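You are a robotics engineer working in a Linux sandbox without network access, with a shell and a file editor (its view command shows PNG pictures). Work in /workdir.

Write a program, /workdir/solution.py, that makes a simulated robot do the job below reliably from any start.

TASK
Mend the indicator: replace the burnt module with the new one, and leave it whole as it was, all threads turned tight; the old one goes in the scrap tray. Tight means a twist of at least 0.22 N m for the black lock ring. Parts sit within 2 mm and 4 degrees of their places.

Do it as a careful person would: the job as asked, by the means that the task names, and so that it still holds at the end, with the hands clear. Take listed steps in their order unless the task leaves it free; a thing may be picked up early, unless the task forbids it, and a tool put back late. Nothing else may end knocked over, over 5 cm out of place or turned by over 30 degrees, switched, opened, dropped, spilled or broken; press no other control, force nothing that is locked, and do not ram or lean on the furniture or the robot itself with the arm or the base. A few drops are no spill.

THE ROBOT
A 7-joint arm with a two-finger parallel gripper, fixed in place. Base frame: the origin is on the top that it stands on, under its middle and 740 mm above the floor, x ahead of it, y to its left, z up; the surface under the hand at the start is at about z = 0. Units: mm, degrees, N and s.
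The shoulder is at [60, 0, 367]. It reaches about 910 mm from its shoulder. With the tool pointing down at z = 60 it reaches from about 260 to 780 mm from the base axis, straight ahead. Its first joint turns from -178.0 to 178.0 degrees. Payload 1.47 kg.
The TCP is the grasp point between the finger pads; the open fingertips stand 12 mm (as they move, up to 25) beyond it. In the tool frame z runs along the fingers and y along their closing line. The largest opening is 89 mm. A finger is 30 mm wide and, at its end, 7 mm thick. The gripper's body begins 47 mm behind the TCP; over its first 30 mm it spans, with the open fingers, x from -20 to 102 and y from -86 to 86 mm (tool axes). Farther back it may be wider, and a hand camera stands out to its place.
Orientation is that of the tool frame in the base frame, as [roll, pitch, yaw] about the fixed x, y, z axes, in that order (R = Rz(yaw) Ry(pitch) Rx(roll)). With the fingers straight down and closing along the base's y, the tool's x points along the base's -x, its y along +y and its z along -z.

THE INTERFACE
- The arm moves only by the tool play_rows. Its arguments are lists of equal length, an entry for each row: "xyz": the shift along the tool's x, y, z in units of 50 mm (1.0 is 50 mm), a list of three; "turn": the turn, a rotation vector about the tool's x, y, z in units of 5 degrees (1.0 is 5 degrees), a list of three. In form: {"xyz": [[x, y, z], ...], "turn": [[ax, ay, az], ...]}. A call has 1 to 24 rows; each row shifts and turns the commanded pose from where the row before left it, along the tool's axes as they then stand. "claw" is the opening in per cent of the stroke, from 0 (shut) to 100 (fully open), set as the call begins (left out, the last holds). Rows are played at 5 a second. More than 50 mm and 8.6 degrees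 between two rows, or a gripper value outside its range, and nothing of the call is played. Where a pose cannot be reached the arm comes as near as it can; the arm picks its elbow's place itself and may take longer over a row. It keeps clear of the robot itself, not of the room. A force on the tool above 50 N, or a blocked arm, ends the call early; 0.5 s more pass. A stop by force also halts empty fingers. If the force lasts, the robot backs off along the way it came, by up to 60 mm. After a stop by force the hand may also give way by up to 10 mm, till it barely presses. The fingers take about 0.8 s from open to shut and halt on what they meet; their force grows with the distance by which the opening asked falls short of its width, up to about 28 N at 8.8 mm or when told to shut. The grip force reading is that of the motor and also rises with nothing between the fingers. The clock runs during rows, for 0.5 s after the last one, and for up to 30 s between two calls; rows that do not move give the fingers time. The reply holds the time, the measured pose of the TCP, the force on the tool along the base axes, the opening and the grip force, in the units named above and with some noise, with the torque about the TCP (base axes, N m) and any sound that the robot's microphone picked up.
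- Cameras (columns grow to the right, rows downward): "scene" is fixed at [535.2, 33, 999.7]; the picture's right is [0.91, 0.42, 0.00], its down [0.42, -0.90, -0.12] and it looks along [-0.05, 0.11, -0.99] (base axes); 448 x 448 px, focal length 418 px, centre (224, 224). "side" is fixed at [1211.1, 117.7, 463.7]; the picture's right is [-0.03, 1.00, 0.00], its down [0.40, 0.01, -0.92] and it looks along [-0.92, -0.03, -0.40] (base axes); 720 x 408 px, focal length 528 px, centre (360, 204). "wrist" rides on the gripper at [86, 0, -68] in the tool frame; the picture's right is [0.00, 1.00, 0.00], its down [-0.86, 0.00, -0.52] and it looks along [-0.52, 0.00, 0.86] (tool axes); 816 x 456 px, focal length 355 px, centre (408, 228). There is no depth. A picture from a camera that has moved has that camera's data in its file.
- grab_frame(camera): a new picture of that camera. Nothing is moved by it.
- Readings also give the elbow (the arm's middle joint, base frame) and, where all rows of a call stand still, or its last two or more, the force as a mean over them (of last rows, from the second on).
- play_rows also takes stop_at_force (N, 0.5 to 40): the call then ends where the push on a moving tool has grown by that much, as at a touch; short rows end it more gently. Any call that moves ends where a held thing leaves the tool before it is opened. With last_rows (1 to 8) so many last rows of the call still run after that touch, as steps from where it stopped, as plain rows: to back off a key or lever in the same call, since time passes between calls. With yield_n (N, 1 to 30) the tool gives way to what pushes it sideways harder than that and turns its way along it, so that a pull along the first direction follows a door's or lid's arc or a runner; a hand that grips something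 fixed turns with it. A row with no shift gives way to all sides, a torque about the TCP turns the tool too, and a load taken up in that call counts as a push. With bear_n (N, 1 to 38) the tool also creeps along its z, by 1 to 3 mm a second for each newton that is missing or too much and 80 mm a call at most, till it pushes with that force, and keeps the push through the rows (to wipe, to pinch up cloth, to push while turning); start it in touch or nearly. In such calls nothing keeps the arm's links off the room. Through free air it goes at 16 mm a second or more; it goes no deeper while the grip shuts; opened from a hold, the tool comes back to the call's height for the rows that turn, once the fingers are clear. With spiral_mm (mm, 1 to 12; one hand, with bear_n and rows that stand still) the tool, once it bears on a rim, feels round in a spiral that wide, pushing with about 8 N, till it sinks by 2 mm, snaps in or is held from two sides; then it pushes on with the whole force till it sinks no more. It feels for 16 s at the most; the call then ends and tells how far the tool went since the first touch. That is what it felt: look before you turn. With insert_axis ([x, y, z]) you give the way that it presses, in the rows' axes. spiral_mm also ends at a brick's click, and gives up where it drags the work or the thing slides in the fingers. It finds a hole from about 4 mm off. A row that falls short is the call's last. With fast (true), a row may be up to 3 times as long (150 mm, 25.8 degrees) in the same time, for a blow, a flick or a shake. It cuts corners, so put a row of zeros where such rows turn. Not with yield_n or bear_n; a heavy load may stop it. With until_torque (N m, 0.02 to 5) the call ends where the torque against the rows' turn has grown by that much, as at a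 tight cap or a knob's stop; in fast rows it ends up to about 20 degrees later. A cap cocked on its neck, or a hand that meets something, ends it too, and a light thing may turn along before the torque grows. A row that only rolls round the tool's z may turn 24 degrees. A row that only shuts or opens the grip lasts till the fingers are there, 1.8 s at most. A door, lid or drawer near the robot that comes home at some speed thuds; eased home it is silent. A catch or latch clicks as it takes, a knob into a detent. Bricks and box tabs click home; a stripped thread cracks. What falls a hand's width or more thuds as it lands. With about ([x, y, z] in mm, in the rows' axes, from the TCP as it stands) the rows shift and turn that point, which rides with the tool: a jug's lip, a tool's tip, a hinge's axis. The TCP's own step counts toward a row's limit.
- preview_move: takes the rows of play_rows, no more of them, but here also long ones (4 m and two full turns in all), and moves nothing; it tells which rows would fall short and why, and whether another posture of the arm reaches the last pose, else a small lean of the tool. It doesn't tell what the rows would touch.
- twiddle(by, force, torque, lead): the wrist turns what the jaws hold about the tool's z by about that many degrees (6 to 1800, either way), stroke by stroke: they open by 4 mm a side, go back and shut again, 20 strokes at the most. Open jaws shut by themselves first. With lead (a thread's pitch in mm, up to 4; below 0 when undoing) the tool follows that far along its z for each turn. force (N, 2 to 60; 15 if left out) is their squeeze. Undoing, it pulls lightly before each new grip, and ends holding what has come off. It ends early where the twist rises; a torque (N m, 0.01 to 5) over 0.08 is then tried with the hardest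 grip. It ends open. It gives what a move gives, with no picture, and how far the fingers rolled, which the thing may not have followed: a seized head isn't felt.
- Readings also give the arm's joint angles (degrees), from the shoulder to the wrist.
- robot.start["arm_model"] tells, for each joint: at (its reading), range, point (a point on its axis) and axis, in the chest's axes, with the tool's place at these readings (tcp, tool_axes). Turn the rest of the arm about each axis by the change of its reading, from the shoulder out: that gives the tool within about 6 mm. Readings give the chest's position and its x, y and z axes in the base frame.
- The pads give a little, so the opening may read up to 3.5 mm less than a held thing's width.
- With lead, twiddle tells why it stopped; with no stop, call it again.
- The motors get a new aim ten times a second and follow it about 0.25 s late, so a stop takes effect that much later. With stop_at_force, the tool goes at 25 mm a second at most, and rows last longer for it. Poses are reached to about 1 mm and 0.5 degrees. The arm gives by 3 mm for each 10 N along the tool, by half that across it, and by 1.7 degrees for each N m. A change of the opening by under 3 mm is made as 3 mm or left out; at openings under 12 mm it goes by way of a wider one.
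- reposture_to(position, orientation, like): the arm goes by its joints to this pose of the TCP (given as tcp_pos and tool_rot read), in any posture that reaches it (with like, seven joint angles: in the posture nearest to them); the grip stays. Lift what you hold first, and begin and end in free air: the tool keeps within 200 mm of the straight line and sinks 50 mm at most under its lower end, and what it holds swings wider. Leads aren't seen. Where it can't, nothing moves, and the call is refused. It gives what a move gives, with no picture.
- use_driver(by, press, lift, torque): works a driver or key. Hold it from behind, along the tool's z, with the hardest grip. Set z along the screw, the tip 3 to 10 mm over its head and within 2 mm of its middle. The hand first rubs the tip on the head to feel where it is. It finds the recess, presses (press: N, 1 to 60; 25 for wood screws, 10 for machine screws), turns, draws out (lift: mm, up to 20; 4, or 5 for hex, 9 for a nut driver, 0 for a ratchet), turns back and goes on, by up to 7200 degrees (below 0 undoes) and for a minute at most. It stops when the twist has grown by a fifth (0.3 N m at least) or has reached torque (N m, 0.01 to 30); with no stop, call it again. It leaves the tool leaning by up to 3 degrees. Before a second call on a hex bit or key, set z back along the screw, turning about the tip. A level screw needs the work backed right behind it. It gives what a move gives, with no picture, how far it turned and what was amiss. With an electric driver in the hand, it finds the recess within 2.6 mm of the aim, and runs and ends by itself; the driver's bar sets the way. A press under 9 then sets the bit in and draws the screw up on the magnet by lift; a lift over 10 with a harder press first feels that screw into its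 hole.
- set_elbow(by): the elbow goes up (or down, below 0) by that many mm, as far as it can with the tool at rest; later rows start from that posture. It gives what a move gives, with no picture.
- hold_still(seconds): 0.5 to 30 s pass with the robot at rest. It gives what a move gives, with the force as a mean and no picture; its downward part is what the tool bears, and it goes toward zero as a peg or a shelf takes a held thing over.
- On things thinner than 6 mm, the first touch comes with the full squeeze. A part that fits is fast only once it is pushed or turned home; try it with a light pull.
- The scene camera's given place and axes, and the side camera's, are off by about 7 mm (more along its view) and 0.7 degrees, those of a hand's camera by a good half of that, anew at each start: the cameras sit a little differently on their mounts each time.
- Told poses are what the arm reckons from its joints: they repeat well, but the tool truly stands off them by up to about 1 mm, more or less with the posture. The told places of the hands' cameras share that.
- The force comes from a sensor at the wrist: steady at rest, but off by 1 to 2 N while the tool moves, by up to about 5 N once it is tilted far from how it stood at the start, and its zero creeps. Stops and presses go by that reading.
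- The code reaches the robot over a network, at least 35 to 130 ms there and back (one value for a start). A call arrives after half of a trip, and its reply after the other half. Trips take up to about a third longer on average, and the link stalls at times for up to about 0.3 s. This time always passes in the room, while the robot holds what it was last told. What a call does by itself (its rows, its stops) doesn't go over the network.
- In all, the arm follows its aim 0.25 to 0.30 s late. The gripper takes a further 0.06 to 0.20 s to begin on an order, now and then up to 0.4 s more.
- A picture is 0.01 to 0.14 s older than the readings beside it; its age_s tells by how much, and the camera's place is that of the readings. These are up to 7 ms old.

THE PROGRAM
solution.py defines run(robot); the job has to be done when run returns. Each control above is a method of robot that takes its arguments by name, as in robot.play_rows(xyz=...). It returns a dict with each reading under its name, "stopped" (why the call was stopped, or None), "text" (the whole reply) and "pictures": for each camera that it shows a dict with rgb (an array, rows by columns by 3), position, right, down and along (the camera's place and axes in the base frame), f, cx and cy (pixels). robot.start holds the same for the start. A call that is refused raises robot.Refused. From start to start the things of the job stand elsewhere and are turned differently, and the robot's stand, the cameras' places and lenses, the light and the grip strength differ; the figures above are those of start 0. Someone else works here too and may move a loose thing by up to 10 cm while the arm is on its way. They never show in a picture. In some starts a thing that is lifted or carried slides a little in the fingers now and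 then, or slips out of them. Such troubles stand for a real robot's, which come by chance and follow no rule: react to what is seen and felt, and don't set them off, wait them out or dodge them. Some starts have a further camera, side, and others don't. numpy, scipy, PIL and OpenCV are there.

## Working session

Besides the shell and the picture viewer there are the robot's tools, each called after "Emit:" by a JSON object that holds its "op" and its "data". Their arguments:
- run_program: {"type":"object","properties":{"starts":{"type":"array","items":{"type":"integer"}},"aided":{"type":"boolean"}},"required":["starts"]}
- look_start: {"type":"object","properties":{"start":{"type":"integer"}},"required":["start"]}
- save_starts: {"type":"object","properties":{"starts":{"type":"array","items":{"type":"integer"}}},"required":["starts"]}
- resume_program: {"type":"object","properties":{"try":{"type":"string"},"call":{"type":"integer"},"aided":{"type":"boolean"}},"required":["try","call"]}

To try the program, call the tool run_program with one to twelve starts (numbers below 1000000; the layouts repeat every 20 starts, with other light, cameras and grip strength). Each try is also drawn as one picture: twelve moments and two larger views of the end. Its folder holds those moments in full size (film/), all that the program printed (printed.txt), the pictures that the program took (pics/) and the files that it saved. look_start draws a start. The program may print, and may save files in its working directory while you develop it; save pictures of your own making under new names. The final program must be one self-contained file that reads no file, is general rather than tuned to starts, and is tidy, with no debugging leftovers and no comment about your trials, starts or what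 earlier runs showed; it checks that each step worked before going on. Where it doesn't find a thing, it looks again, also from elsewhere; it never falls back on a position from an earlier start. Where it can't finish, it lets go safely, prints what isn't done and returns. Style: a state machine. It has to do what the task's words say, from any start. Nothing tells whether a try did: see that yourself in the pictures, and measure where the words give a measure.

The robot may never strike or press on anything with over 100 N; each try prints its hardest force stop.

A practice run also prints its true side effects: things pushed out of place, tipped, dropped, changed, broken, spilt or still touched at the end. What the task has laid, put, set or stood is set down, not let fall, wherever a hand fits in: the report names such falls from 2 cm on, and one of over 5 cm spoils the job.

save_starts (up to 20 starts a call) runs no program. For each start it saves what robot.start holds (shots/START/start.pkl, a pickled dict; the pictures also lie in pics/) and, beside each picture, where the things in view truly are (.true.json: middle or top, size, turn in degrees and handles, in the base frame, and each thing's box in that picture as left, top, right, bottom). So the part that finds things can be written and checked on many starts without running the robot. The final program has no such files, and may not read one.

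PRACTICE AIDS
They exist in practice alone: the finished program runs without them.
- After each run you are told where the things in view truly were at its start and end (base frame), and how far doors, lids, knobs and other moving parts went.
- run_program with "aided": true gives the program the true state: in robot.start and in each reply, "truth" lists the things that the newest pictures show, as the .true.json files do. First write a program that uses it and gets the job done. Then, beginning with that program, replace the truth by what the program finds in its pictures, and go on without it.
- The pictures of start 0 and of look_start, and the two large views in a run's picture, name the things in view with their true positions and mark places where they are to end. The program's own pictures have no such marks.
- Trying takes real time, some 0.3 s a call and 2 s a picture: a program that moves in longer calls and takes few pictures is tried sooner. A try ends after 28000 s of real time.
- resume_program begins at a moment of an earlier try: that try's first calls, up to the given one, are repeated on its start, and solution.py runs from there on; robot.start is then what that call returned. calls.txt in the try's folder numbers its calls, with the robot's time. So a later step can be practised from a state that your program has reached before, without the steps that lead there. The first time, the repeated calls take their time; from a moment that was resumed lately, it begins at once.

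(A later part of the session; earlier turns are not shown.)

```bash
cd /workdir/runs; grep -v "^ *[0-9.]* *turn\|cal \|unfold" 024_start59/printed.txt | cut -c1-230 | head -150
```

```text
   0.0 SURVEY lockring q 
  49.3 UNSCREW lockring q [-23.  -7.   8. 164.   3.  24.  98.]
  56.2   feel -57.5 False [350.4 -79.9  60.5] p -0.0 [0.2, 0.2, 0.3] 
  91.6   feel -56.0 False [349.3 -80.3  61.2] p -0.2 [0.8, 0.2, 0.1] 
 110.4   feel 5.0 True [350.2 -79.4  62.2] p -0.1 [0.1, 1.0, -0.3] 
 126.6   feel -54.0 False [350.  -80.6  62.9] p -0.4 [0.1, 0.2, 0.1] 
 140.3   feel 5.0 True [349.5 -80.6  63.1] p -0.2 [0.0, -0.3, 0.2] 
 153.5   feel 5.0 False [348.6 -79.5  69.4] p -0.1 [0.5, 0.3, -0.3] 
 154.7   hold lock ring [348.98 -79.58  52.9 ] d [0. 0. 0.] ill 0.31 tcp [348.7 -79.5  69.3] h 64.5 p -0.1 w 57.6 #10 T ([349.0, -80.0, 53.0], 'tilt', 0, 'yaw', 60.0)
 165.4   feel 45.1 False [348.9 -80.2 115. ] p -0.2 [0.1, 0.6, -0.1] foot 90.6 off [-0.58  0.28]
 165.4 PARK lockring q [-76.  -5.  64. 163.  12.  19. -73.]
 177.5   load [499.92 -60.56  62.9 ] moved [ 0. -0. -0.] lean -0.1>-0.1 w 57.6 #11 T ([500.0, -60.0, 63.0], 'tilt', 0, 'yaw', -12.0)
 181.5   feel -47.8 False [500.1 -60.   30.3] p -0.1 [0.4, 0.2, 0.3] foot 5.9
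 183.8   feel -14.0 True [500.3 -60.2  24.3] p -0.1 [0.6, 0.7, 0.8] foot -0.1
 187.7   shows lock ring True 0.73 [-0.31  0.12 -0.  ] #12 T ([501.0, -60.0, 8.0], 'tilt', 0, 'yaw', -12.0)
 187.7 PICK dome q [-10.  25.   2. 134.  -3.  22.   2.]
 195.4   feel -35.6 False [349.9 -79.7  83.1] p -0.0 [0.4, 0.4, 0.1] 
 201.8   hold dome [349.72 -79.92  65.5 ] d [0. 0. 0.] ill 0.20 tcp [349.8 -80.   82.4] h -15.5 p -0.2 w 41.5 #13 T ([350.0, -80.0, 65.0], 'tilt', 0, 'yaw', 180.0)
 210.8   feel 36.7 False [349.8 -80.2 119.1] p 0.1 [-0.1, 0.5, -0.5] foot 80.7 off [ 0.15 -0.01]
 210.8 PARK dome q [-15.  -3.  -1. 164.   0.  20.   7.]
 216.8   load [459.86  49.77  76.2 ] moved [0. 0. 0.] lean -0.2>-0.2 w 41.5 #14 T ([460.0, 50.0, 76.0], 'tilt', 0, 'yaw', -158.0)
 220.7   feel -47.6 False [460.   49.8  45.6] p -0.2 [0.3, 0.3, 0.0] foot 7.2
 223.2   feel -14.0 True [460.2  49.8  38.1] p -0.3 [0.2, 0.8, 0.6] foot -0.3
 227.1   shows dome True 0.93 [-0.57  0.08 -0.  ] #15 T ([460.0, 50.0, 21.0], 'tilt', 0, 'yaw', -158.0)
 227.1 PICK diffuser q [ -0.  20.   6. 142.  -8.  18.   6.]
 234.3   feel -20.8 False [350.2 -80.5  91.4] p -0.1 [0.5, 0.5, 0.1] 
 239.4   hold diffuser [349.59 -80.39  69.85] d [0. 0. 0.] ill 0.03 tcp [349.5 -80.3  89.2] h -15.6 p -0.0 w 35.5 #16 T ([350.0, -81.0, 70.0], 'tilt', 0, 'yaw', 180.0)
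 242.0   feel 9.0 False [349.4 -80.6  98.5] p 0.1 [0.6, 0.2, -0.2] foot 71.3 off [-0.06 -0.63]
 242.0 PARK diffuser q [-13.   2.  -2. 163.  -0.  14.  -7.]
 246.7   load [ 370.04 -208.78  226.35] moved [ 0. -0.  0.] lean 0.0>0.0 w 35.5 #17 T ([370.0, -209.0, 226.0], 'tilt', 0, 'yaw', -171.0)
 259.9   feel -211.4 False [ 370.9 -210.    33.5] p 0.1 [0.3, 0.5, 0.1] foot 6.3
 262.4   feel -14.0 True [ 370.4 -210.1   27.4] p 0.1 [0.4, 0.3, 0.3] foot 0.2
 266.4   shows diffuser True 0.87 [-0.2   0.12 -0.  ] #18 T ([370.0, -210.0, 8.0], 'tilt', 0, 'yaw', -171.0)
 266.4 PICK reflector q [-23.  16.  -9. 148.   9.  16. -35.]
 272.8   feel -26.8 False [349.9 -80.5  76.9] p -0.0 [0.4, 0.7, -0.2] 
 277.8   hold reflector [349.62 -80.28  56.  ] d [0. 0. 0.] ill 0.50 tcp [349.7 -80.3  75.1] h -15.2 p -0.4 w 35.3 #19 T ([350.0, -80.0, 56.0], 'tilt', 0, 'yaw', 180.0)
 282.1   feel 16.4 False [349.7 -80.7  92.2] p -0.2 [0.3, 0.4, -0.3] foot 61.1 off [ 0.1  -0.61]
 282.1 PARK reflector q [ -8.   4.  -7. 163.   2.  13.  -9.]
 288.3   load [429.95 159.93  66.9 ] moved [0. 0. 0.] lean -0.4>-0.4 w 35.3 #20 T ([430.0, 160.0, 67.0], 'tilt', 0, 'yaw', -160.0)
 292.0   feel -47.9 False [429.4 159.9  37.8] p -0.3 [0.1, 0.6, -0.4] foot 6.7
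 294.5   feel -14.0 True [429.2 159.9  31. ] p -0.3 [0.2, 0.7, 0.5] foot -0.1
 298.5   shows reflector True 0.83 [-0.3  -0.13  0.  ] #21 T ([429.0, 160.0, 12.0], 'tilt', 0, 'yaw', -160.0)
 298.5 PICK burntmodule q [ 17.  19.   5. 142.  -6.  19.  23.]
 305.9   feel -17.5 False [350.  -80.2  76.7] p -0.4 [0.4, 0.6, -0.2] 
 309.4   hold burnt module [349.58 -80.42  50.7 ] d [0. 0. 0.] ill 0.43 tcp [349.3 -80.3  75.6] h -15.8 p 0.3 w 21.6 #22 T ([350.0, -80.0, 51.0], 'tilt', 0, 'yaw', -180.0)
 311.6   feel 7.0 False [349.3 -80.2  82.4] p 0.4 [0.4, 0.4, -0.2] foot 50.8 off [ 0.05 -0.31]
 311.6 SCRAP burntmodule q [ -6.   7.  -8. 163.   4.  10.   5.]
 316.8   tray scrap tray [ 129.66 -171.62    0.38] T [130.0, -170.0, 10.0]
 327.1   load [ 149.61 -170.52   66.21] moved [-0.  0.  0.] lean 0.3>0.3 w 21.6 #24 T ([150.0, -171.0, 67.0], 'tilt', 20, 'yaw', -171.0)
 338.9   feel -44.7 False [ 159.3 -172.5   44.4] p -19.7 [0.5, 0.0, -0.5] foot 14.2
 341.6   feel -14.0 True [ 159.5 -173.1   37.4] p -19.6 [0.6, 0.0, -0.4] foot 7.2
 345.5   shows burnt module False 0.77 [-2.31  3.18  0.  ] #25 T ([149.0, -169.0, 11.0], 'tilt', 0, 'yaw', -179.0)
 345.5 LOCATE burntmodule q [-32.  -1. -21. 169. -30.  29. -16.]
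 369.1   study burnt module like 0.75/0.75 n2 raw [ 148.87 -168.8    10.84] tilt 0.7 -> [ 148.99 -168.83   10.7 ] #27 T ([149.0, -169.0, 11.0], 'tilt', 0, 'yaw', -179.0)
 369.1 LOCATE newmodule q [-28.  -3. -33. 174. -25.  19. -13.]
 377.7   tray spares tray [ 503.19 -205.24    8.3 ] T [503.0, -206.0, 10.0]
 393.0   study new module like 0.81/0.81 n2 raw [ 502.44 -205.77   10.85] tilt 1.5 -> [ 502.5 -205.8   10.7] #30 T ([503.0, -206.0, 11.0], 'tilt', 0, 'yaw', -172.0)
 393.0 PICK newmodule q [-14.  30. -10. 124.  11.  28.  -8.]
 397.8   feel -42.8 False [ 501.8 -205.6   37.1] p -0.3 [0.2, 0.5, -0.2] 
 402.3   hold new module [ 502.53 -205.72   10.7 ] d [0. 0. 0.] ill -0.29 tcp [ 502.7 -205.8   35.9] h -25.3 p -0.2 w 21.6 #31 T ([503.0, -206.0, 11.0], 'tilt', 0, 'yaw', -172.0)
 402.3 SEAT newmodule q [-14.  37.  -9. 122.  14.  23. -10.]
 407.6   load [349.16 -80.59  67.47] moved [-0.   -0.01 -2.07] lean -0.2>-0.2 w 21.6 #32 T ([349.0, -81.0, 66.0], 'tilt', 0, 'yaw', -162.0)
 411.6   feel -11.3 True [350.5 -80.1  75.7] p -0.2 [-0.2, 0.2, 1.0] foot 45.9 off [0.6  0.41]
 412.8   feel -5.9 True [350.7 -80.1  75.7] p -0.2 [0.0, 0.5, 0.3] foot 45.9 off [0.81 0.36]
 414.7   feel 5.1 False [351.  -80.2  81.6] p -0.1 [0.4, 0.0, 0.1] foot 51.8 off [1.06 0.67]
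the new module does not go into its seat
 414.7 SEAT newmodule q [ -1.   7. -12. 162.   9.  11.   9.]
 418.4   load [350.45 -80.02  66.17] moved [-0.  0. -0.] lean -0.2>-0.2 w 21.6 #33 T ([350.0, -80.0, 65.0], 'tilt', 0, 'yaw', -162.0)
 425.1   feel -10.9 True [350.5 -79.9  75.7] p -0.5 [0.1, 0.2, 0.0] foot 45.9 off [0.39 0.54]
 426.2   feel -5.9 True [350.5 -79.9  75.7] p -0.5 [0.1, 0.2, 0.2] foot 45.9 off [0.41 0.51]
 428.1   feel 5.1 False [350.5 -79.9  80.6] p -0.4 [0.5, 0.4, -0.1] foot 50.8 off [0.3  0.68]
the new module does not go into its seat
 428.1 SEAT newmodule q [  1.   8. -14. 162.  10.  11.  13.]
 431.7   load [350.36 -79.98  66.37] moved [ 0. -0. -0.] lean -0.2>-0.2 w 21.6 #34 T ([350.0, -80.0, 65.0], 'tilt', 0, 'yaw', -162.0)
 436.3   feel -11.0 True [350.9 -80.1  75.7] p -0.5 [0.1, 0.2, -0.1] foot 45.9 off [0.83 0.55]
 437.5   feel -5.9 True [351.  -80.2  75.6] p -0.5 [0.0, 0.5, 0.2] foot 45.8 off [0.99 0.38]
 439.3   feel 5.2 False [350.3 -80.1  81. ] p -0.5 [-0.1, 0.7, -0.2] foot 51.2 off [0.23 0.38]
the new module does not go into its seat
 439.3 SEAT newmodule q [  2.   8. -15. 162.  11.  11.  11.]
 443.0   load [350.26 -79.98  66.77] moved [0. 0. 0.] lean -0.2>-0.2 w 21.6 #35 T ([350.0, -80.0, 65.0], 'tilt', 0, 'yaw', -162.0)
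 447.9   feel -11.1 True [349.4 -80.3  75.7] p -0.3 [0.6, 0.2, 0.4] foot 45.9 off [-0.36 -0.28]
 449.1   feel -5.9 True [349.8 -80.1  75.7] p -0.3 [0.2, 0.3, 0.1] foot 45.9 off [-0.1   0.07]
 450.9   feel 5.1 False [350. -80.  81.] p -0.2 [0.1, 0.0, -0.2] foot 51.2 off [0.04 0.31]
the new module does not go into its seat
 450.9 SEAT newmodule q [  4.   8. -16. 162.  12.  11.  12.]
 454.6   load [349.2  -79.89  66.57] moved [-0.  0. -0.] lean -0.2>-0.2 w 21.6 #36 T ([349.0, -80.0, 65.0], 'tilt', 0, 'yaw', -162.0)
 459.0   feel -11.2 True [350.6 -80.1  75.7] p -0.2 [0.2, 0.4, 0.0] foot 45.9 off [0.72 0.26]
 460.1   feel -5.9 True [350.9 -79.9  75.7] p -0.2 [0.2, 0.7, 0.0] foot 45.9 off [0.99 0.45]
 461.9   feel 5.1 False [350.7 -79.9  80.8] p -0.1 [-0.1, 0.3, 0.0] foot 51.0 off [0.71 0.66]
the new module does not go into its seat
 461.9 SEAT newmodule q [  2.   8. -15. 162.  11.  11.   3.]
 465.4   load [350.38 -80.11  67.37] moved [ 0.  0. -0.] lean -0.2>-0.2 w 21.6 #37 T ([350.0, -80.0, 66.0], 'tilt', 0, 'yaw', -162.0)
 473.4   feel -11.5 True [349.9 -80.9  75.7] p -0.0 [-0.1, 0.6, 0.0] foot 45.9 off [ 0.47 -0.67]
 474.6   feel -5.9 True [349.9 -80.8  75.7] p -0.1 [-0.1, 0.8, 0.2] foot 45.9 off [ 0.34 -0.62]
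 476.4   feel 5.1 False [350.3 -80.8  80.8] p -0.0 [-0.2, 0.7, -0.7] foot 51.0 off [ 0.83 -0.24]
the new module does not go into its seat
 476.4 SEAT newmodule q [  5.   8. -17. 162.  12.  10.  13.]
 480.1   load [350.21 -79.75  66.77] moved [ 0. -0. -0.] lean -0.2>-0.2 w 21.6 #38 T ([350.0, -80.0, 65.0], 'tilt', 1, 'yaw', -162.0)
 484.9   feel -11.2 True [350.6 -80.5  75.5] p -0.0 [-0.3, 0.3, 0.6] foot 45.7 off [0.92 0.08]
 486.1   feel -5.7 True [350.6 -80.5  75.5] p -0.0 [0.1, 0.3, 0.1] foot 45.7 off [0.92 0.01]
 488.4   feel 5.3 False [350.3 -80.2  80.7] p -0.0 [-0.7, 0.4, -0.5] foot 50.9 off [0.46 0.31]
the new module does not go into its seat
 488.4 SEAT newmodule q [  7.   8. -19. 162.  14.  11.  14.]
 492.2   load [350.45 -79.76  67.27] moved [-0.  0. -0.] lean -0.2>-0.2 w 21.6 #39 T ([350.0, -80.0, 66.0], 'tilt', 0, 'yaw', -162.0)
 498.8   feel -10.4 True [349.2 -80.1  77.6] p 0.1 [0.9, 0.3, -0.5] foot 47.8 off [-0.51 -0.07]
 500.2   feel -7.8 True [349.3 -80.1  75.5] p 0.1 [0.3, 0.3, -0.3] foot 45.7 off [-0.43  0.04]
 502.1   feel 5.3 False [349.8 -79.4  81.4] p 0.2 [0.1, 0.6, 0.1] foot 51.6 off [-0.12  0.77]
the new module does not go into its seat
 502.1 SEAT newmodule q [  4.   7. -16. 163.  12.  10.  -5.]
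 505.4   load [349.03 -79.94  66.37] moved [-0.  0. -0.] lean -0.2>-0.2 w 21.6 #40 T ([349.0, -80.0, 65.0], 'tilt', 0, 'yaw', -163.0)
 512.4   feel -11.4 True [350.1 -80.5  75.3] p 0.1 [-0.2, 0.6, 0.0] foot 45.5 off [ 0.51 -0.09]
 516.0 LOCATE newmodule q [  4.   3. -19. 163.   4.  14.  -3.]
 525.8   study new module like 0.91/0.91 n2 raw [349.81 -80.48  51.3 ] tilt 3.4 -> [349.81 -80.48  51.3 ] #42 T ([350.0, -81.0, 51.0], 'tilt', 0, 'yaw', -162.0)
 525.8 LOCATE reflector q [  7.  -4. -24. 163.  -4.  20.   3.]
 545.7   study reflector like 0.84/0.84 n2 raw [428.54 159.85  11.69] tilt 1.4 -> [428.58 159.88  12.  ] #44 T ([429.0, 160.0, 12.0], 'tilt', 0, 'yaw', -160.0)
 545.7 PICK reflector q [ 39.  19. -14. 143.  13.  19.   9.]
 551.7   feel -45.9 False [428.5 159.8  32.3] p -0.0 [-0.2, 0.3, 0.0] 
 555.2   hold reflector [428.57 160.03  12.  ] d [0. 0. 0.] ill -0.01 tcp [428.6 159.9  31.3] h 4.6 p -0.0 w 34.8 #45 T ([429.0, 160.0, 12.0], 'tilt', 0, 'yaw', -161.0)
 555.2 SEAT reflector q [ 33.  29.  -7. 140.  19.  12.   4.]
 561.4   load [348.53 -79.58  83.  ] moved [-0.  0.  0.] lean -0.0>0.0 w 34.8 #46 T ([349.0, -80.0, 83.0], 'tilt', 1, 'yaw', 179.0)
 568.9   feel -21.3 True [349.4 -80.2  75.2] p -0.1 [-0.2, 0.6, -0.4] foot 43.9 off [-0.32 -0.11]
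 572.5 LOCATE reflector q [ 22.   1. -37. 163.   3.  16.  -2.]
 587.7   study reflector like 0.75/0.75 n2 raw [349.68 -80.33  56.3 ] tilt 0.2 -> [349.68 -80.33  56.3 ] #48 T ([350.0, -80.0, 56.0], 'tilt', 0, 'yaw', 179.0)
 587.7 LOCATE diffuser q [-17.  -5.   1. 163.   1.  22.  -1.]
 605.0   study diffuser like 0.91/0.91 n2 raw [ 370.07 -210.11    7.57] tilt 0.1 -> [ 370.06 -210.11    7.85] #50 T ([370.0, -210.0, 8.0], 'tilt', 0, 'yaw', -171.0)
 605.0 PICK diffuser q [-47.  16.  11. 148. -11.  16. -35.]
 610.1   feel -49.0 False [ 369.9 -210.1   28.5] p 0.1 [-0.4, 0.2, -0.1] 
 613.1   hold diffuser [ 370.08 -210.22    7.85] d [ 0.  0. -0.] ill 0.10 tcp [ 370.  -210.2   28.6] h 8.9 p 0.1 w 35.5 #51 T ([370.0, -210.0, 8.0], 'tilt', 0, 'yaw', -171.0)
 613.1 SEAT diffuser q [-42.  27.   4. 146. -16.   8. -31.]
 618.3   load [349.66 -80.56  88.75] moved [ 0.  0. -0.] lean 0.1>0.1 w 35.5 #52 T ([350.0, -81.0, 89.0], 'tilt', 0, 'yaw', 165.0)
 624.4   feel -13.1 True [349.8 -80.5  90.1] p 0.1 [-0.7, 0.6, 0.7] foot 61.5 off [ 0.29 -0.39]
 628.0 LOCATE diffuser q [-34.  -2.  18. 164.   2.  18.  -2.]
 637.5   study diffuser like 0.84/0.84 n2 raw [349.91 -80.54  69.93] tilt 0.3 -> [349.91 -80.54  69.93] #54 T ([350.0, -81.0, 70.0], 'tilt', 0, 'yaw', 165.0)
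 637.5 LOCATE dome q [-27.  -8.  12. 163.   5.  25.  -4.]
 647.5   study dome like 0.95/0.95 n2 raw [459.67  49.88  21.54] tilt 0.9 -> [459.51  49.97  21.5 ] #56 T ([460.0, 50.0, 21.0], 'tilt', 0, 'yaw', -158.0)
 647.5 PICK dome q [-26.  20.  29. 142. -25.  23.  19.]
 659.2   feel -34.9 False [459.6  49.3  40.4] p -0.1 [-0.3, 0.6, 0.1] 
 662.9   hold dome [459.47  50.26  21.5 ] d [ 0.  0. -0.] ill -0.11 tcp [459.3  50.3  37.9] h 7.0 p -0.2 w 41.5 #57 T ([460.0, 50.0, 21.0], 'tilt', 0, 'yaw', -158.0)
 662.9 SEAT dome q [  1.  27.   4. 141. -11.  12.   8.]
 668.6   load [349.74 -80.61 111.  ] moved [ 0.  0. -0.] lean -0.2>-0.2 w 41.5 #58 T ([350.0, -81.0, 111.0], 'tilt', 0, 'yaw', 180.0)
 681.8   feel -40.8 True [350.3 -80.5  81.7] p -0.2 [-0.5, 0.5, 0.3] foot 43.8 off [ 0.92 -0.1 ]
 685.8 LOCATE dome q [-14.  -3.  -2. 163.  -1.  20.   1.]
 695.3   study dome like 0.94/0.94 n2 raw [350.31 -80.36  65.07] tilt 0.4 -> [350.31 -80.36  65.07] #60 T ([351.0, -81.0, 65.0], 'tilt', 0, 'yaw', 179.0)
 695.3 LOCATE lockring q [-12.  -7.  -4. 163.  -1.  24.   0.]
 706.1   study lock ring like 0.74/0.74 n2 raw [500.19 -60.13   8.2 ] tilt 0.2 -> [500.2  -60.12   8.  ] #62 T ([501.0, -60.0, 8.0], 'tilt', 0, 'yaw', -12.0)
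 706.1 PICK lockring q [-20.  25.  11. 134. -12.  22.   9.]
 711.9   feel -47.5 False [499.9 -58.7  25.4] p -0.0 [-0.9, 0.4, 0.1] 
 717.0   hold lock ring [500.17 -60.28   8.  ] d [ 0.  0. -0.] ill 0.59 tcp [500.5 -60.3  24. ] h -7.7 p 0.1 w 57.6 #63 T ([501.0, -61.0, 8.0], 'tilt', 0, 'yaw', -12.0)
 717.0 SEAT lockring q [-17.  34.   7. 131. -15.  15.  11.]
 723.0   load [349.96 -80.69 107.1 ] moved [ 0. -0. -0.] lean 0.1>0.1 w 57.6 #64 T ([350.0, -81.0, 107.0], 'tilt', 0, 'yaw', -20.0)
```

```bash
cd /workdir/runs; grep -A40 "SEAT lockring" 024_start41/printed.txt | cut -c1-230 | head -40; echo; grep -H -v "^ *[0-9.]* " 024_*/printed.txt | cut -c1-200
```

```text
 476.8 SEAT lockring q [-64.  52.   8.  93. -11.  35.   6.]
 482.1   load [ 399.79 -369.39  106.5 ] moved [ 0.  0. -0.] lean 0.2>0.2 w 58.0 #54 T ([400.0, -370.0, 107.0], 'tilt', 0, 'yaw', 159.0)
 490.6   feel -54.1 True [ 399.5 -369.7   88.6] p 0.5 [0.2, 0.3, 0.3] foot 65.1 off [0.84 0.04]
 491.8   feel -29.1 True [ 399.9 -370.5   88.4] p 0.6 [-0.1, 0.7, 0.3] foot 64.9 off [ 1.56 -0.58]
 498.2   feel 25.2 False [ 400.  -370.4  114.8] p 0.6 [0.2, 0.4, -0.8] foot 91.3 off [ 1.44 -0.76]
the lock ring does not go into its seat
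 498.2 PARK lockring q [-69.  28.  21. 121. -17.  34. -26.]
 504.1   load [ 390.83 -499.75   63.5 ] moved [-0.  0. -0.] lean 0.2>0.2 w 58.0 #55 T ([391.0, -500.0, 64.0], 'tilt', 0, 'yaw', 149.0)
 507.6   feel -48.5 True [ 391.  -500.2   44.7] p 0.2 [0.0, 0.3, 0.3] foot 21.2
park: it does not land where it should
 507.6 PARK lockring q [-63.  50.   8.  94. -10.  37.   6.]
 511.1   load [ 390.63 -500.05   63.4 ] moved [0. 0. 0.] lean 0.2>0.2 w 58.0 #56 T ([391.0, -500.0, 63.0], 'tilt', 0, 'yaw', 149.0)
 514.6   feel -48.4 True [ 390.6 -500.1   44.6] p 0.2 [0.1, 0.5, -0.1] foot 21.1
park: it does not land where it should
 514.6 PARK lockring q [-63.  49.   7.  94. -10.  37.   6.]
 518.1   load [ 389.94 -500.05   63.4 ] moved [0. 0. 0.] lean 0.2>0.2 w 58.0 #57 T ([391.0, -500.0, 64.0], 'tilt', 0, 'yaw', 150.0)
 521.6   feel -48.4 True [ 390.4 -499.9   44.4] p 0.2 [0.0, 0.4, 0.0] foot 20.9
park: it does not land where it should
 521.6 PARK lockring q [-63.  49.   7.  94.  -9.  37.   5.]
 525.1   load [ 390.23 -500.35   63.8 ] moved [-0. -0. -0.] lean 0.2>0.2 w 58.0 #58 T ([391.0, -501.0, 64.0], 'tilt', 0, 'yaw', 149.0)
 528.7   feel -48.8 True [ 390.  -499.8   44.5] p 0.2 [0.1, 0.9, 0.4] foot 21.0
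park: it does not land where it should
 528.7 PARK lockring q [-62.  49.   6.  94.  -8.  37.   5.]
 532.2   load [ 390.43 -500.35   63.6 ] moved [0. 0. 0.] lean 0.2>0.2 w 58.0 #59 T ([391.0, -501.0, 63.0], 'tilt', 0, 'yaw', 149.0)
 535.4   feel -48.6 True [ 389.8 -500.5   47.4] p 0.2 [0.1, 0.7, 0.2] foot 23.9
park: it does not land where it should
 535.4 PARK lockring q [-62.  49.   6.  94.  -8.  37.   5.]
 538.9   load [ 390.34 -500.25   62.3 ] moved [0. 0. 0.] lean 0.2>0.2 w 58.0 #60 T ([391.0, -501.0, 63.0], 'tilt', 0, 'yaw', 150.0)
 542.2   feel -47.3 True [ 390.4 -500.6   47.1] p 0.2 [0.4, 0.5, 0.0] foot 23.6
park: it does not land where it should
 542.2 PARK lockring q [-62.  49.   6.  94.  -7.  37.   4.]
 545.7   load [ 389.54 -500.35   62.9 ] moved [0. 0. 0.] lean 0.2>0.2 w 58.0 #61 T ([390.0, -501.0, 63.0], 'tilt', 0, 'yaw', 150.0)
 549.3   feel -47.9 False [ 390.4 -500.2   30.7] p 0.2 [0.3, 0.7, -0.3] foot 7.2
 551.8   feel -14.0 True [ 390.3 -499.9   23.4] p 0.2 [-0.2, 1.5, 0.5] foot -0.1
 555.5   shows lock ring False 0.46 [-0.2  0.4 -0. ] #62 T ([391.0, -501.0, 8.0], 'tilt', 0, 'yaw', 150.0)
 555.5 LOCATE lockring q [-61.  46.   5.  95.  -6.  39.   4.]
 564.7   study lock ring like 0.46/0.46 n26 raw [ 390.39 -499.97    8.63] tilt 1.5 -> None #64 T ([391.0, -501.0, 8.0], 'tilt', 0, 'yaw', 150.0)
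 583.6   study lock ring like 0.19/0.36 n26 raw [ 389.87 -499.82   21.5 ] tilt 35.2 -> None #67 T ([391.0, -501.0, 8.0], 'tilt', 0, 'yaw', 150.0)
 594.2   study lock ring like 0.15/0.21 n26 raw [ 608.92 -330.86   29.2 ] tilt 66.8 -> None #69 T ([391.0, -501.0, 8.0], 'tilt', 0, 'yaw', 150.0)
 614.1   study lock ring like 0.15/0.25 n26 raw [ 584.63 -300.84   26.8 ] tilt 131.1 -> None #73 T ([391.0, -501.0, 8.0], 'tilt', 0, 'yaw', 150.0)

024_start24/printed.txt:pick: the fingers land on something
024_start24/printed.txt:the indicator is mended
024_start31/printed.txt:the new module does not go into its seat
024_start31/printed.txt:the new module does not go into its seat
024_start31/printed.txt:the new module does not go into its seat
024_start31/printed.txt:the dome is not yet where it is to go
024_start31/printed.txt:the dome is not yet where it is to go
024_start31/printed.txt:the indicator is mended
024_start32/printed.txt:the lock ring does not go into its seat
024_start32/printed.txt:the indicator is mended
024_start34/printed.txt:the indicator is mended
024_start35/printed.txt:the indicator is mended
024_start37/printed.txt:the indicator is mended
024_start38/printed.txt:the indicator is mended
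024_start41/printed.txt:the lock ring does not go into its seat
024_start41/printed.txt:park: it does not land where it should
024_start41/printed.txt:park: it does not land where it should
024_start41/printed.txt:park: it does not land where it should
024_start41/printed.txt:park: it does not land where it should
024_start41/printed.txt:park: it does not land where it should
024_start41/printed.txt:park: it does not land where it should
024_start41/printed.txt:locate: the lock ring is nowhere to be seen
024_start41/printed.txt:not done: park the lock ring
024_start41/printed.txt:not done: seat the dome
024_start41/printed.txt:not done: seat the lock ring
024_start41/printed.txt:not done: the lock ring is not seen to be home and tight
024_start45/printed.txt:the new module is not yet where it is to go
024_start45/printed.txt:seat: it slipped out of the fingers
024_start45/printed.txt:the indicator is mended
024_start53/printed.txt:the new module is not yet where it is to go
024_start53/printed.txt:the indicator is mended
024_start56/printed.txt:the new module is not yet where it is to go
024_start56/printed.txt:the indicator is mended
024_start59/printed.txt:the new module does not go into its seat
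024_start59/printed.txt:the new module does not go into its seat
024_start59/printed.txt:the new module does not go into its seat
024_start59/printed.txt:the new module does not go into its seat
024_start59/printed.txt:the new module does not go into its seat
024_start59/printed.txt:the new module does not go into its seat
024_start59/printed.txt:the new module does not go into its seat
024_start59/printed.txt:the new module does not go into its seat
024_start59/printed.txt:the lock ring does not go into its seat
024_start59/printed.txt:park: it does not land where it should
024_start59/printed.txt:not done: park the lock ring
024_start59/printed.txt:not done: seat the dome
024_start59/printed.txt:not done: seat the lock ring
024_start59/printed.txt:not done: the lock ring is not seen to be home and tight
```

```bash
cd /workdir/runs; for d in 019* 020* 021* 024*; do echo "== $d"; awk '/SEAT lockring/{f=1} /LOCATE|PARK|TIGHTEN|LEAVE/{f=0} f&&/feel|load/' $d/printed.txt | cut -c1-170; done 2>/dev/null
```

```text
== 019_start30
 508.0   load [499.73  19.29 107.75] moved [-0.  0. -0.] lean 0.1>0.1 w 58.1 #62 T ([500.0, 19.0, 108.0], 'tilt', 0, 'yaw', -20.0)
 521.8   feel -53.9 True [500.2  19.9  63.4] p 0.1 [-1.2, -0.3, 1.6] foot 40.2 off [-0.21  0.22]
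== 020_start21
 482.8   load [ 399.4  -369.61  107.5 ] moved [-0. -0. -0.] lean -0.2>-0.2 w 58.0 #59 T ([400.0, -370.0, 107.0], 'tilt', 0, 'yaw', 159.0)
 496.2   feel -54.5 True [ 400.2 -370.2   64.1] p -0.1 [-0.5, -0.3, 0.8] foot 40.3 off [-0.06 -0.05]
== 020_start25
 545.9   load [550.36  69.6  107.1 ] moved [-0.  0.  0.] lean -0.0>-0.0 w 57.6 #63 T ([550.0, 69.0, 107.0], 'tilt', 1, 'yaw', -19.0)
 559.5   feel -54.0 True [549.9  70.6  64.2] p -0.3 [-0.7, -0.6, 1.0] foot 40.0 off [-0.61 -0.18]
== 020_start37
 533.2   load [400.28  20.09 106.2 ] moved [-0. -0. -0.] lean -0.0>-0.0 w 58.0 #61 T ([401.0, 20.0, 106.0], 'tilt', 0, 'yaw', -20.0)
 548.9   feel -53.4 True [400.7  19.6  65.2] p 0.3 [0.0, -0.2, 0.1] foot 41.4 off [ 0.21 -0.15]
== 020_start39
== 021_start20
 719.4   load [451.17  70.38 107.1 ] moved [0. 0. 0.] lean -0.1>-0.1 w 57.1 #78 T ([451.0, 70.0, 107.0], 'tilt', 1, 'yaw', -24.0)
 736.3   feel -53.8 True [450.3  69.8  64. ] p -0.1 [0.3, -0.6, -0.7] foot 40.1 off [-0.51  0.15]
== 021_start22
 587.1   load [450.17 -30.42 106.7 ] moved [-0.  0. -0.] lean -0.2>-0.2 w 56.7 #59 T ([451.0, -30.0, 107.0], 'tilt', 0, 'yaw', -16.0)
 600.8   feel -53.9 True [450.4 -30.6  64.6] p -0.0 [-0.1, 0.0, 0.8] foot 40.1 off [-0.73 -0.43]
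== 021_start26
 487.1   load [548.92 121.41 107.8 ] moved [ 0. -0. -0.] lean 0.1>0.1 w 56.8 #59 T ([550.0, 121.0, 108.0], 'tilt', 0, 'yaw', -19.0)
 503.6   feel -54.2 True [548.7 120.6  64.5] p 0.1 [-0.5, -0.2, 0.6] foot 40.2 off [-0.43 -0.03]
== 021_start27
 510.6   load [500.53 119.56 106.8 ] moved [ 0.  0. -0.] lean -0.3>-0.3 w 57.3 #57 T ([501.0, 119.0, 107.0], 'tilt', 0, 'yaw', -22.0)
 526.9   feel -54.0 True [500.2 120.1  63.8] p -0.7 [-0.3, 0.2, -0.3] foot 40.2 off [-0.91  0.04]
== 021_start28
 496.5   load [449.17  70.85 106.4 ] moved [ 0. -0. -0.] lean 0.2>0.2 w 57.7 #59 T ([451.0, 70.0, 107.0], 'tilt', 0, 'yaw', -19.0)
 514.3   feel -53.7 True [449.5  70.4  64.8] p 0.1 [-0.7, -0.4, 0.8] foot 40.2 off [-0.24 -0.02]
== 021_start29
 525.0   load [279.96 449.94 107.4 ] moved [ 0. -0. -0.] lean -0.0>-0.0 w 57.7 #62 T ([280.0, 450.0, 108.0], 'tilt', 0, 'yaw', 70.0)
 538.8   feel -53.9 True [279.9 449.5  64.9] p 0.1 [-0.6, 0.3, 0.2] foot 40.2 off [-0.31 -0.07]
== 021_start31
 704.0   load [449.91 -29.43 107.2 ] moved [-0.  0.  0.] lean 0.2>0.2 w 57.1 #71 T ([450.0, -30.0, 107.0], 'tilt', 0, 'yaw', -18.0)
 717.8   feel -54.2 True [449.2 -29.3  64.1] p 0.2 [-0.4, 0.1, 0.1] foot 40.3 off [-0.05  0.06]
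== 021_start32
 878.6   load [ 515.69 -119.73  108.  ] moved [ 0. -0.  0.] lean -0.1>-0.1 w 57.6 #78 T ([516.0, -120.0, 108.0], 'tilt', 0, 'yaw', 115.0)
 893.7   feel -54.1 True [ 516.3 -120.4   64.3] p -0.3 [-0.8, 0.0, 0.4] foot 40.2 off [ 0.33 -0.09]
== 021_start33
 694.3   load [ 500.37 -230.82  107.9 ] moved [-0. -0.  0.] lean -0.2>-0.2 w 57.2 #72 T ([501.0, -231.0, 108.0], 'tilt', 0, 'yaw', -65.0)
 709.1   feel -54.1 True [ 499.7 -230.    64.3] p -0.2 [0.2, 0.0, 1.1] foot 40.0 off [-0.47  0.05]
== 021_start36
 682.9   load [550.13  20.21 106.5 ] moved [0. 0. 0.] lean -0.3>-0.3 w 58.1 #66 T ([550.0, 20.0, 107.0], 'tilt', 0, 'yaw', -21.0)
 700.1   feel -54.2 True [549.9  20.1  64.4] p -0.3 [-0.1, 0.2, -0.2] foot 39.9 off [-0.69  0.36]
== 021_start43
 600.1   load [549.31  69.39 107.5 ] moved [ 0.  0. -0.] lean 0.1>0.1 w 57.6 #59 T ([550.0, 70.0, 108.0], 'tilt', 0, 'yaw', -20.0)
 617.3   feel -54.3 True [551.   69.8  65.3] p 0.1 [0.8, -0.6, 0.3] foot 40.5 off [ 0.31 -0.13]
== 021_start59
== 024_start24
 560.1   load [500.77  20.6  107.4 ] moved [ 0.  0. -0.] lean 0.0>0.0 w 58.0 #56 T ([501.0, 21.0, 108.0], 'tilt', 0, 'yaw', -21.0)
 574.4   feel -54.4 True [500.4  20.1  64.3] p -0.0 [-0.5, 0.0, 0.4] foot 40.0 off [ 0.   -0.06]
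== 024_start31
 637.6   load [450.11 -29.57 106.1 ] moved [-0. -0.  0.] lean -0.1>-0.1 w 57.1 #69 T ([451.0, -30.0, 106.0], 'tilt', 0, 'yaw', -18.0)
 651.6   feel -54.3 True [449.  -29.1  64.3] p -0.0 [-0.1, 0.4, 0.3] foot 40.3 off [-0.22  0.34]
== 024_start32
 581.7   load [ 515.99 -120.63  107.1 ] moved [-0.  0.  0.] lean 0.0>-0.0 w 57.6 #54 T ([516.0, -121.0, 107.0], 'tilt', 0, 'yaw', 115.0)
 594.3   feel -54.0 True [ 516.8 -119.7   82.4] p 0.2 [-0.4, 0.4, 0.1] foot 58.2 off [0.69 0.47]
 595.8   feel -22.2 True [ 517.5 -120.6   81.5] p 0.4 [-0.7, 0.5, -0.9] foot 57.3 off [ 1.37 -0.72]
 603.7   feel 33.0 False [ 517.2 -120.5  115.3] p 0.3 [-0.6, -0.1, -0.9] foot 91.1 off [ 0.99 -0.7 ]
 661.5   load [ 515.9  -120.72  111.81] moved [-0.01  0.27 -4.21] lean -0.3>-0.3 w 56.8 #62 T ([516.0, -120.0, 111.0], 'tilt', 0, 'yaw', 109.0)
 678.4   feel -54.4 True [ 516.6 -120.3   57. ] p -0.5 [-0.7, 0.1, 0.4] foot 37.6 off [ 0.2  -0.21]
== 024_start34
 560.6   load [449.89 -79.63 107.3 ] moved [ 0. -0.  0.] lean 0.4>0.4 w 57.0 #54 T ([450.0, -80.0, 107.0], 'tilt', 0, 'yaw', -20.0)
 574.1   feel -54.1 True [451.4 -79.9  64.4] p 0.2 [2.7, 0.1, -0.9] foot 40.5 off [1.05 0.42]
== 024_start35
 512.6   load [450.34 280.19 107.9 ] moved [-0. -0. -0.] lean -0.3>-0.3 w 57.2 #54 T ([451.0, 280.0, 108.0], 'tilt', 0, 'yaw', 161.0)
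 528.3   feel -54.5 True [449.7 280.   66. ] p -0.2 [-0.1, 0.5, 0.9] foot 41.8 off [-0.32  0.05]
 529.6   feel -5.8 True [449.6 279.8  64.4] p -0.3 [-0.2, -0.4, 1.4] foot 40.2 off [-0.55  0.02]
== 024_start37
 538.5   load [399.37  19.81 106.3 ] moved [ 0. -0.  0.] lean -0.0>0.0 w 58.0 #54 T ([400.0, 20.0, 107.0], 'tilt', 0, 'yaw', -19.0)
 547.5   feel -54.1 True [401.   19.1  92.6] p -0.2 [0.0, 0.0, 1.0] foot 67.9 off [ 0.2  -0.44]
 554.6   feel -31.9 True [400.5  19.5  65.1] p -0.2 [-0.1, 0.0, 0.4] foot 40.4 off [-0.36 -0.12]
== 024_start38
 510.7   load [500.32  70.14 107.3 ] moved [-0. -0. -0.] lean 0.0>0.0 w 57.8 #54 T ([500.0, 70.0, 107.0], 'tilt', 0, 'yaw', -19.0)
 528.1   feel -55.2 True [499.1  69.9  63.6] p -0.4 [0.4, -0.1, 0.3] foot 40.1 off [-0.59  0.29]
== 024_start41
 482.1   load [ 399.79 -369.39  106.5 ] moved [ 0.  0. -0.] lean 0.2>0.2 w 58.0 #54 T ([400.0, -370.0, 107.0], 'tilt', 0, 'yaw', 159.0)
 490.6   feel -54.1 True [ 399.5 -369.7   88.6] p 0.5 [0.2, 0.3, 0.3] foot 65.1 off [0.84 0.04]
 491.8   feel -29.1 True [ 399.9 -370.5   88.4] p 0.6 [-0.1, 0.7, 0.3] foot 64.9 off [ 1.56 -0.58]
 498.2   feel 25.2 False [ 400.  -370.4  114.8] p 0.6 [0.2, 0.4, -0.8] foot 91.3 off [ 1.44 -0.76]
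== 024_start45
 613.3   load [550.79  68.98 107.  ] moved [-0. -0.  0.] lean -0.1>-0.1 w 57.6 #65 T ([551.0, 69.0, 107.0], 'tilt', 0, 'yaw', -19.0)
 628.1   feel -54.5 True [550.3  69.6  63.9] p -0.1 [0.4, 0.6, 1.0] foot 40.2 off [0.41 0.06]
== 024_start53
 570.0   load [ 500.14 -230.06  106.3 ] moved [-0. -0.  0.] lean 0.1>0.1 w 57.3 #58 T ([500.0, -230.0, 106.0], 'tilt', 0, 'yaw', -20.0)
 583.8   feel -53.9 True [ 500.3 -230.    65.3] p -0.0 [0.3, 0.1, 0.3] foot 40.6 off [0.27 0.21]
== 024_start56
 563.8   load [550.24  19.83 106.3 ] moved [0. 0. 0.] lean 0.0>-0.0 w 58.1 #58 T ([551.0, 20.0, 107.0], 'tilt', 0, 'yaw', -19.0)
 578.0   feel -54.2 True [549.8  19.6  64.7] p 0.1 [-0.3, 0.1, 0.6] foot 40.0 off [-0.13  0.02]
== 024_start59
 723.0   load [349.96 -80.69 107.1 ] moved [ 0. -0. -0.] lean 0.1>0.1 w 57.6 #64 T ([350.0, -81.0, 107.0], 'tilt', 0, 'yaw', -20.0)
 734.1   feel -53.5 True [349.2 -80.3  86.5] p -0.2 [-0.5, 0.6, 0.2] foot 62.5 off [-0.84 -0.3 ]
 735.5   feel -26.5 True [350.1 -80.5  86. ] p 0.2 [-0.8, 0.4, -0.1] foot 62.0 off [ 0.1  -0.42]
 742.5   feel 27.6 False [350.1 -80.8 114.4] p 0.1 [-0.8, -0.1, -0.3] foot 90.4 off [ 0.06 -0.69]
```

```bash
cd /workdir/runs; grep -A45 "SEAT newmodule" 024_start31/printed.txt | grep -v turn | cut -c1-200 | head -75; echo ======; grep -B6 -A6 "land on something" 024_start24/printed.txt | cut -c1-200
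```

```text
 322.1 SEAT newmodule q [-10.  47.   0. 101.  -0.  32. -15.]
 327.3   load [450.   -29.71  65.4 ] moved [-0.  0. -0.] lean 0.0>0.0 w 21.5 #30 T ([450.0, -31.0, 66.0], 'tilt', 0, 'yaw', 145.0)
 334.3   feel -11.6 True [451.7 -29.8  77.5] p -0.1 [-0.3, 0.0, 0.5] foot 46.1 off [ 1.44 -0.11]
 335.4   feel -6.1 True [451.8 -29.3  77.5] p -0.1 [-0.3, 0.1, -0.2] foot 46.1 off [1.46 0.26]
 337.1   feel 4.9 False [452.  -29.5  83. ] p -0.1 [-0.2, 0.0, -0.3] foot 51.6 off [1.64 0.43]
the new module does not go into its seat
 337.1 SEAT newmodule q [ -0.  17.  -4. 144.   3.  18.  10.]
 340.5   load [450.16 -29.3   67.1 ] moved [-0.  0. -0.] lean 0.0>0.0 w 21.5 #31 T ([450.0, -30.0, 65.0], 'tilt', 0, 'yaw', 142.0)
 347.5   feel -11.3 True [450.4 -29.2  77.4] p -0.1 [0.4, 0.2, 0.4] foot 46.0 off [0.06 0.27]
 348.7   feel -6.0 True [450.4 -29.5  77.4] p -0.0 [0.3, 0.4, 0.3] foot 46.0 off [ 0.14 -0.14]
 350.4   feel 5.0 False [450.5 -29.3  82.4] p -0.0 [0.0, 0.2, -0.4] foot 51.0 off [0.21 0.21]
the new module does not go into its seat
 350.4 SEAT newmodule q [ -2.  17.  -2. 145.   2.  18.   4.]
 353.6   load [449.81 -29.2   66.5 ] moved [0. 0. 0.] lean 0.0>0.0 w 21.5 #32 T ([449.0, -30.0, 65.0], 'tilt', 0, 'yaw', 142.0)
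 357.4   feel -11.6 True [451.3 -30.3  77.3] p -0.1 [-0.1, 0.3, -0.2] foot 45.9 off [ 1.17 -0.49]
 358.5   feel -5.9 True [451.4 -30.   77.3] p -0.1 [-0.4, 0.2, 0.2] foot 45.9 off [ 1.16 -0.41]
 360.4   feel 5.1 False [451.2 -30.3  82.4] p -0.1 [-0.2, 0.3, -0.1] foot 51.0 off [ 1.14 -0.24]
the new module does not go into its seat
 360.4 SEAT newmodule q [  1.  17.  -5. 145.   5.  18.  14.]
 364.0   load [449.94 -29.19  63.63] moved [-0.01  0.14  3.07] lean 0.0>0.0 w 21.5 #33 T ([449.0, -30.0, 63.0], 'tilt', 0, 'yaw', 142.0)
 367.7   feel -11.5 True [450.3 -29.5  79.5] p 0.1 [0.9, 0.4, 0.4] foot 45.0 off [ 0.09 -0.09]
 371.4 LOCATE newmodule q [ -2.  15.  -2. 145.   2.  20.  -1.]
 381.1   study new module like 0.95/0.95 n2 raw [449.2  -29.52  51.43] tilt 3.5 -> [449.2  -29.52  51.43] #35 T ([449.0, -30.0, 51.0], 'tilt', 0, 'yaw', 142.0)
 381.1 LOCATE reflector q [  1.  10.  -5. 145.   2.  25.  -1.]
 390.7   study reflector like 0.00/0.25 n26 raw [389.55 213.56  22.15] tilt 27.3 -> None #37 T ([377.0, 212.0, 12.0], 'tilt', 0, 'yaw', 168.0)
 399.6   study reflector like 0.80/0.80 n2 raw [376.21 212.9   13.12] tilt 1.0 -> [376.14 212.9   12.  ] #39 T ([377.0, 212.0, 12.0], 'tilt', 0, 'yaw', 168.0)
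 399.6 PICK reflector q [ 35.  16.  -1. 147.   1.  17.  52.]
 405.4   feel -46.5 False [376.4 213.   31.3] p -0.0 [-0.3, 0.0, 0.1] 
 407.7   hold reflector [376.11 212.82  12.  ] d [ 0.  0. -0.] ill 0.16 tcp [376.4 212.9  31.5] h -20.1 p -0.0 w 34.8 #40 T ([377.0, 212.0, 12.0], 'tilt', 0, 'yaw', 168.0)
 407.7 SEAT reflector q [ 35.  27.  -1. 145.   1.   9.  54.]
 413.6   load [450.32 -29.12  81.7 ] moved [ 0. -0. -0.] lean -0.0>0.0 w 34.8 #41 T ([450.0, -30.0, 81.0], 'tilt', 0, 'yaw', -176.0)
 421.2   feel -22.0 True [450.9 -29.   75.5] p 0.1 [0.0, 0.0, -0.3] foot 44.0 off [1.04 0.18]
 425.1 LOCATE reflector q [  3.  13.  -7. 145.   4.  21.  -3.]
 434.7   study reflector like 0.72/0.72 n2 raw [450.22 -29.18  55.9 ] tilt 0.9 -> [450.22 -29.18  55.9 ] #43 T ([451.0, -30.0, 56.0], 'tilt', 0, 'yaw', -175.0)
 434.7 LOCATE diffuser q [  6.   9.  -9. 145.   3.  26.  -2.]
 445.0   study diffuser like 0.92/0.92 n2 raw [550.92 158.88   7.67] tilt 0.8 -> [550.88 158.95   7.85] #45 T ([551.0, 158.0, 8.0], 'tilt', 0, 'yaw', 164.0)
 445.0 PICK diffuser q [ 26.  33.  -8. 118.  10.  30.  30.]
 449.9   feel -49.1 False [550.6 159.5  29.5] p -0.0 [0.0, 0.1, 0.0] 
 453.3   hold diffuser [550.87 158.94   7.85] d [0. 0. 0.] ill -0.20 tcp [551.  159.   27.4] h -19.9 p 0.1 w 35.7 #46 T ([551.0, 158.0, 8.0], 'tilt', 0, 'yaw', 164.0)
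 453.3 SEAT diffuser q [ 26.  41.  -7. 115.  11.  25.  30.]
 459.2   load [449.04 -29.4   87.45] moved [ 0. -0. -0.] lean 0.1>0.1 w 35.7 #47 T ([449.0, -30.0, 87.0], 'tilt', 0, 'yaw', 179.0)
 463.9   feel -13.0 True [450.6 -29.1  89.6] p 0.2 [-0.1, 0.2, 0.3] foot 62.2 off [0.89 0.1 ]
 467.6 LOCATE diffuser q [ 10.  12. -14. 146.   8.  23.  -6.]
 477.0   study diffuser like 0.74/0.74 n2 raw [450.29 -29.07  69.45] tilt 0.8 -> [450.29 -29.07  69.45] #49 T ([451.0, -30.0, 70.0], 'tilt', 0, 'yaw', 179.0)
 477.0 LOCATE dome q [ 13.   7. -17. 145.   4.  28.  -3.]
 486.0   study dome like 0.95/0.95 n2 raw [590.29  49.56  21.45] tilt 1.5 -> [590.19  49.54  21.5 ] #51 T ([591.0, 48.0, 21.0], 'tilt', 0, 'yaw', 169.0)
 486.0 PICK dome q [ 22.  35. -17. 113.  17.  34.  13.]
 491.3   feel -35.8 False [590.4  49.3  39.3] p 0.1 [0.0, 0.1, 0.1] 
 496.3   hold dome [590.15  49.43  21.5 ] d [0. 0. 0.] ill -0.64 tcp [590.5  49.3  38.5] h -19.8 p -0.0 w 41.2 #52 T ([590.0, 48.0, 21.0], 'tilt', 0, 'yaw', 169.0)
 496.3 SEAT dome q [ 20.  42. -14. 111.  20.  29.  12.]
 501.7   load [450.3  -29.62 111.76] moved [-0.    0.25  0.14] lean 0.0>13.1 w 41.2 #53 T ([450.0, -30.0, 111.0], 'tilt', 0, 'yaw', -175.0)
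 501.7 PARK dome q [ 17.   9. -21. 145.   8.  26.  -6.]
 508.2   load [589.15  48.93  76.9 ] moved [-0.  0. -0.] lean 13.1>13.1 w 41.2 #54 T ([590.0, 48.0, 77.0], 'tilt', 13, 'yaw', 169.0)
 512.2   feel -48.4 False [586.5  51.1  45.5] p 12.8 [-0.2, 0.3, -0.2] foot 7.2
 513.8   feel -14.0 True [586.7  51.1  42.9] p 12.8 [0.1, -0.1, 0.4] foot 4.6
 516.5 LOCATE dome q [ 27.  33. -18. 125.  14.  13.  19.]
 526.0   study dome like 0.95/0.95 n2 raw [594.88  48.    21.17] tilt 1.2 -> [594.8   47.99  21.5 ] #56 T ([595.0, 47.0, 21.0], 'tilt', 0, 'yaw', 169.0)
the dome is not yet where it is to go
 526.0 PICK dome q [ 16.  34. -11. 114.  11.  33.  18.]
 531.4   feel -36.6 False [594.9  47.6  39.1] p 0.2 [-0.2, 0.0, -0.2] 
 539.4   hold dome [594.89  48.23  21.5 ] d [0. 0. 0.] ill -0.28 tcp [594.6  48.3  38.4] h -20.1 p 0.2 w 41.2 #57 T ([595.0, 47.0, 22.0], 'tilt', 0, 'yaw', 169.0)
 539.4 SEAT dome q [ 14.  42.  -9. 111.  13.  28.  16.]
 544.9   load [449.67 -29.56 109.95] moved [-0.16  0.08  0.25] lean 0.2>7.1 w 41.2 #58 T ([449.0, -30.0, 110.0], 'tilt', 0, 'yaw', -174.0)
 544.9 PARK dome q [ 10.   9. -13. 146.   5.  26.  -4.]
======
 298.5   shows burnt module True 0.84 [-0.16 -0.68 -0.  ] #25 T ([281.0, -71.0, 11.0], 'tilt', 0, 'yaw', -111.0)
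 298.5 LOCATE newmodule q [ -1.  -1. -17. 176.  -4.   5. -88.]
 306.1   tray spares tray [657.75 -25.3   24.5 ] T [657.0, -25.0, 10.0]
 319.3   study new module like 0.44/0.49 n26 raw [656.49 -19.39   5.9 ] tilt 154.4 -> [656.49 -19.39   5.9 ] #28 T ([686.0, -33.0, 11.0], 'tilt', 0, 'yaw', -156.0)
 319.3 PICK newmodule q [ 14.  46. -20.  95.  21.  42. -13.]
 329.1   feel -46.9 True [656.5 -19.7  42. ] p -0.3 [-0.5, 0.3, 1.1] 
pick: the fingers land on something
 329.1 LOCATE newmodule q [  -4.   49.    2.   95.   -3.   36. -105.]
 346.5   study new module like 0.44/0.86 n26 raw [686.64 -32.94  10.99] tilt 1.8 -> [686.66 -33.01  10.7 ] #30 T ([687.0, -33.0, 11.0], 'tilt', 0, 'yaw', -156.0)
 346.5 PICK newmodule q [ 14.  47. -18.  95.  21.  41. -13.]
 354.6   feel -42.2 False [686.5 -32.5  37.5] p -0.2 [0.2, 0.0, 0.4] 
 360.9   hold new module [687.98 -35.57  10.71] d [ 0.  0. -0.] ill 0.39 tcp [688.3 -35.2  37.1] h 27.2 p 0.2 w 22.0 #31 T ([688.0, -35.0, 11.0], 'tilt', 0, 'yaw', -157.0)
 360.9 SEAT newmodule q [  6.  56. -11.  84.  14.  41. -38.]
```

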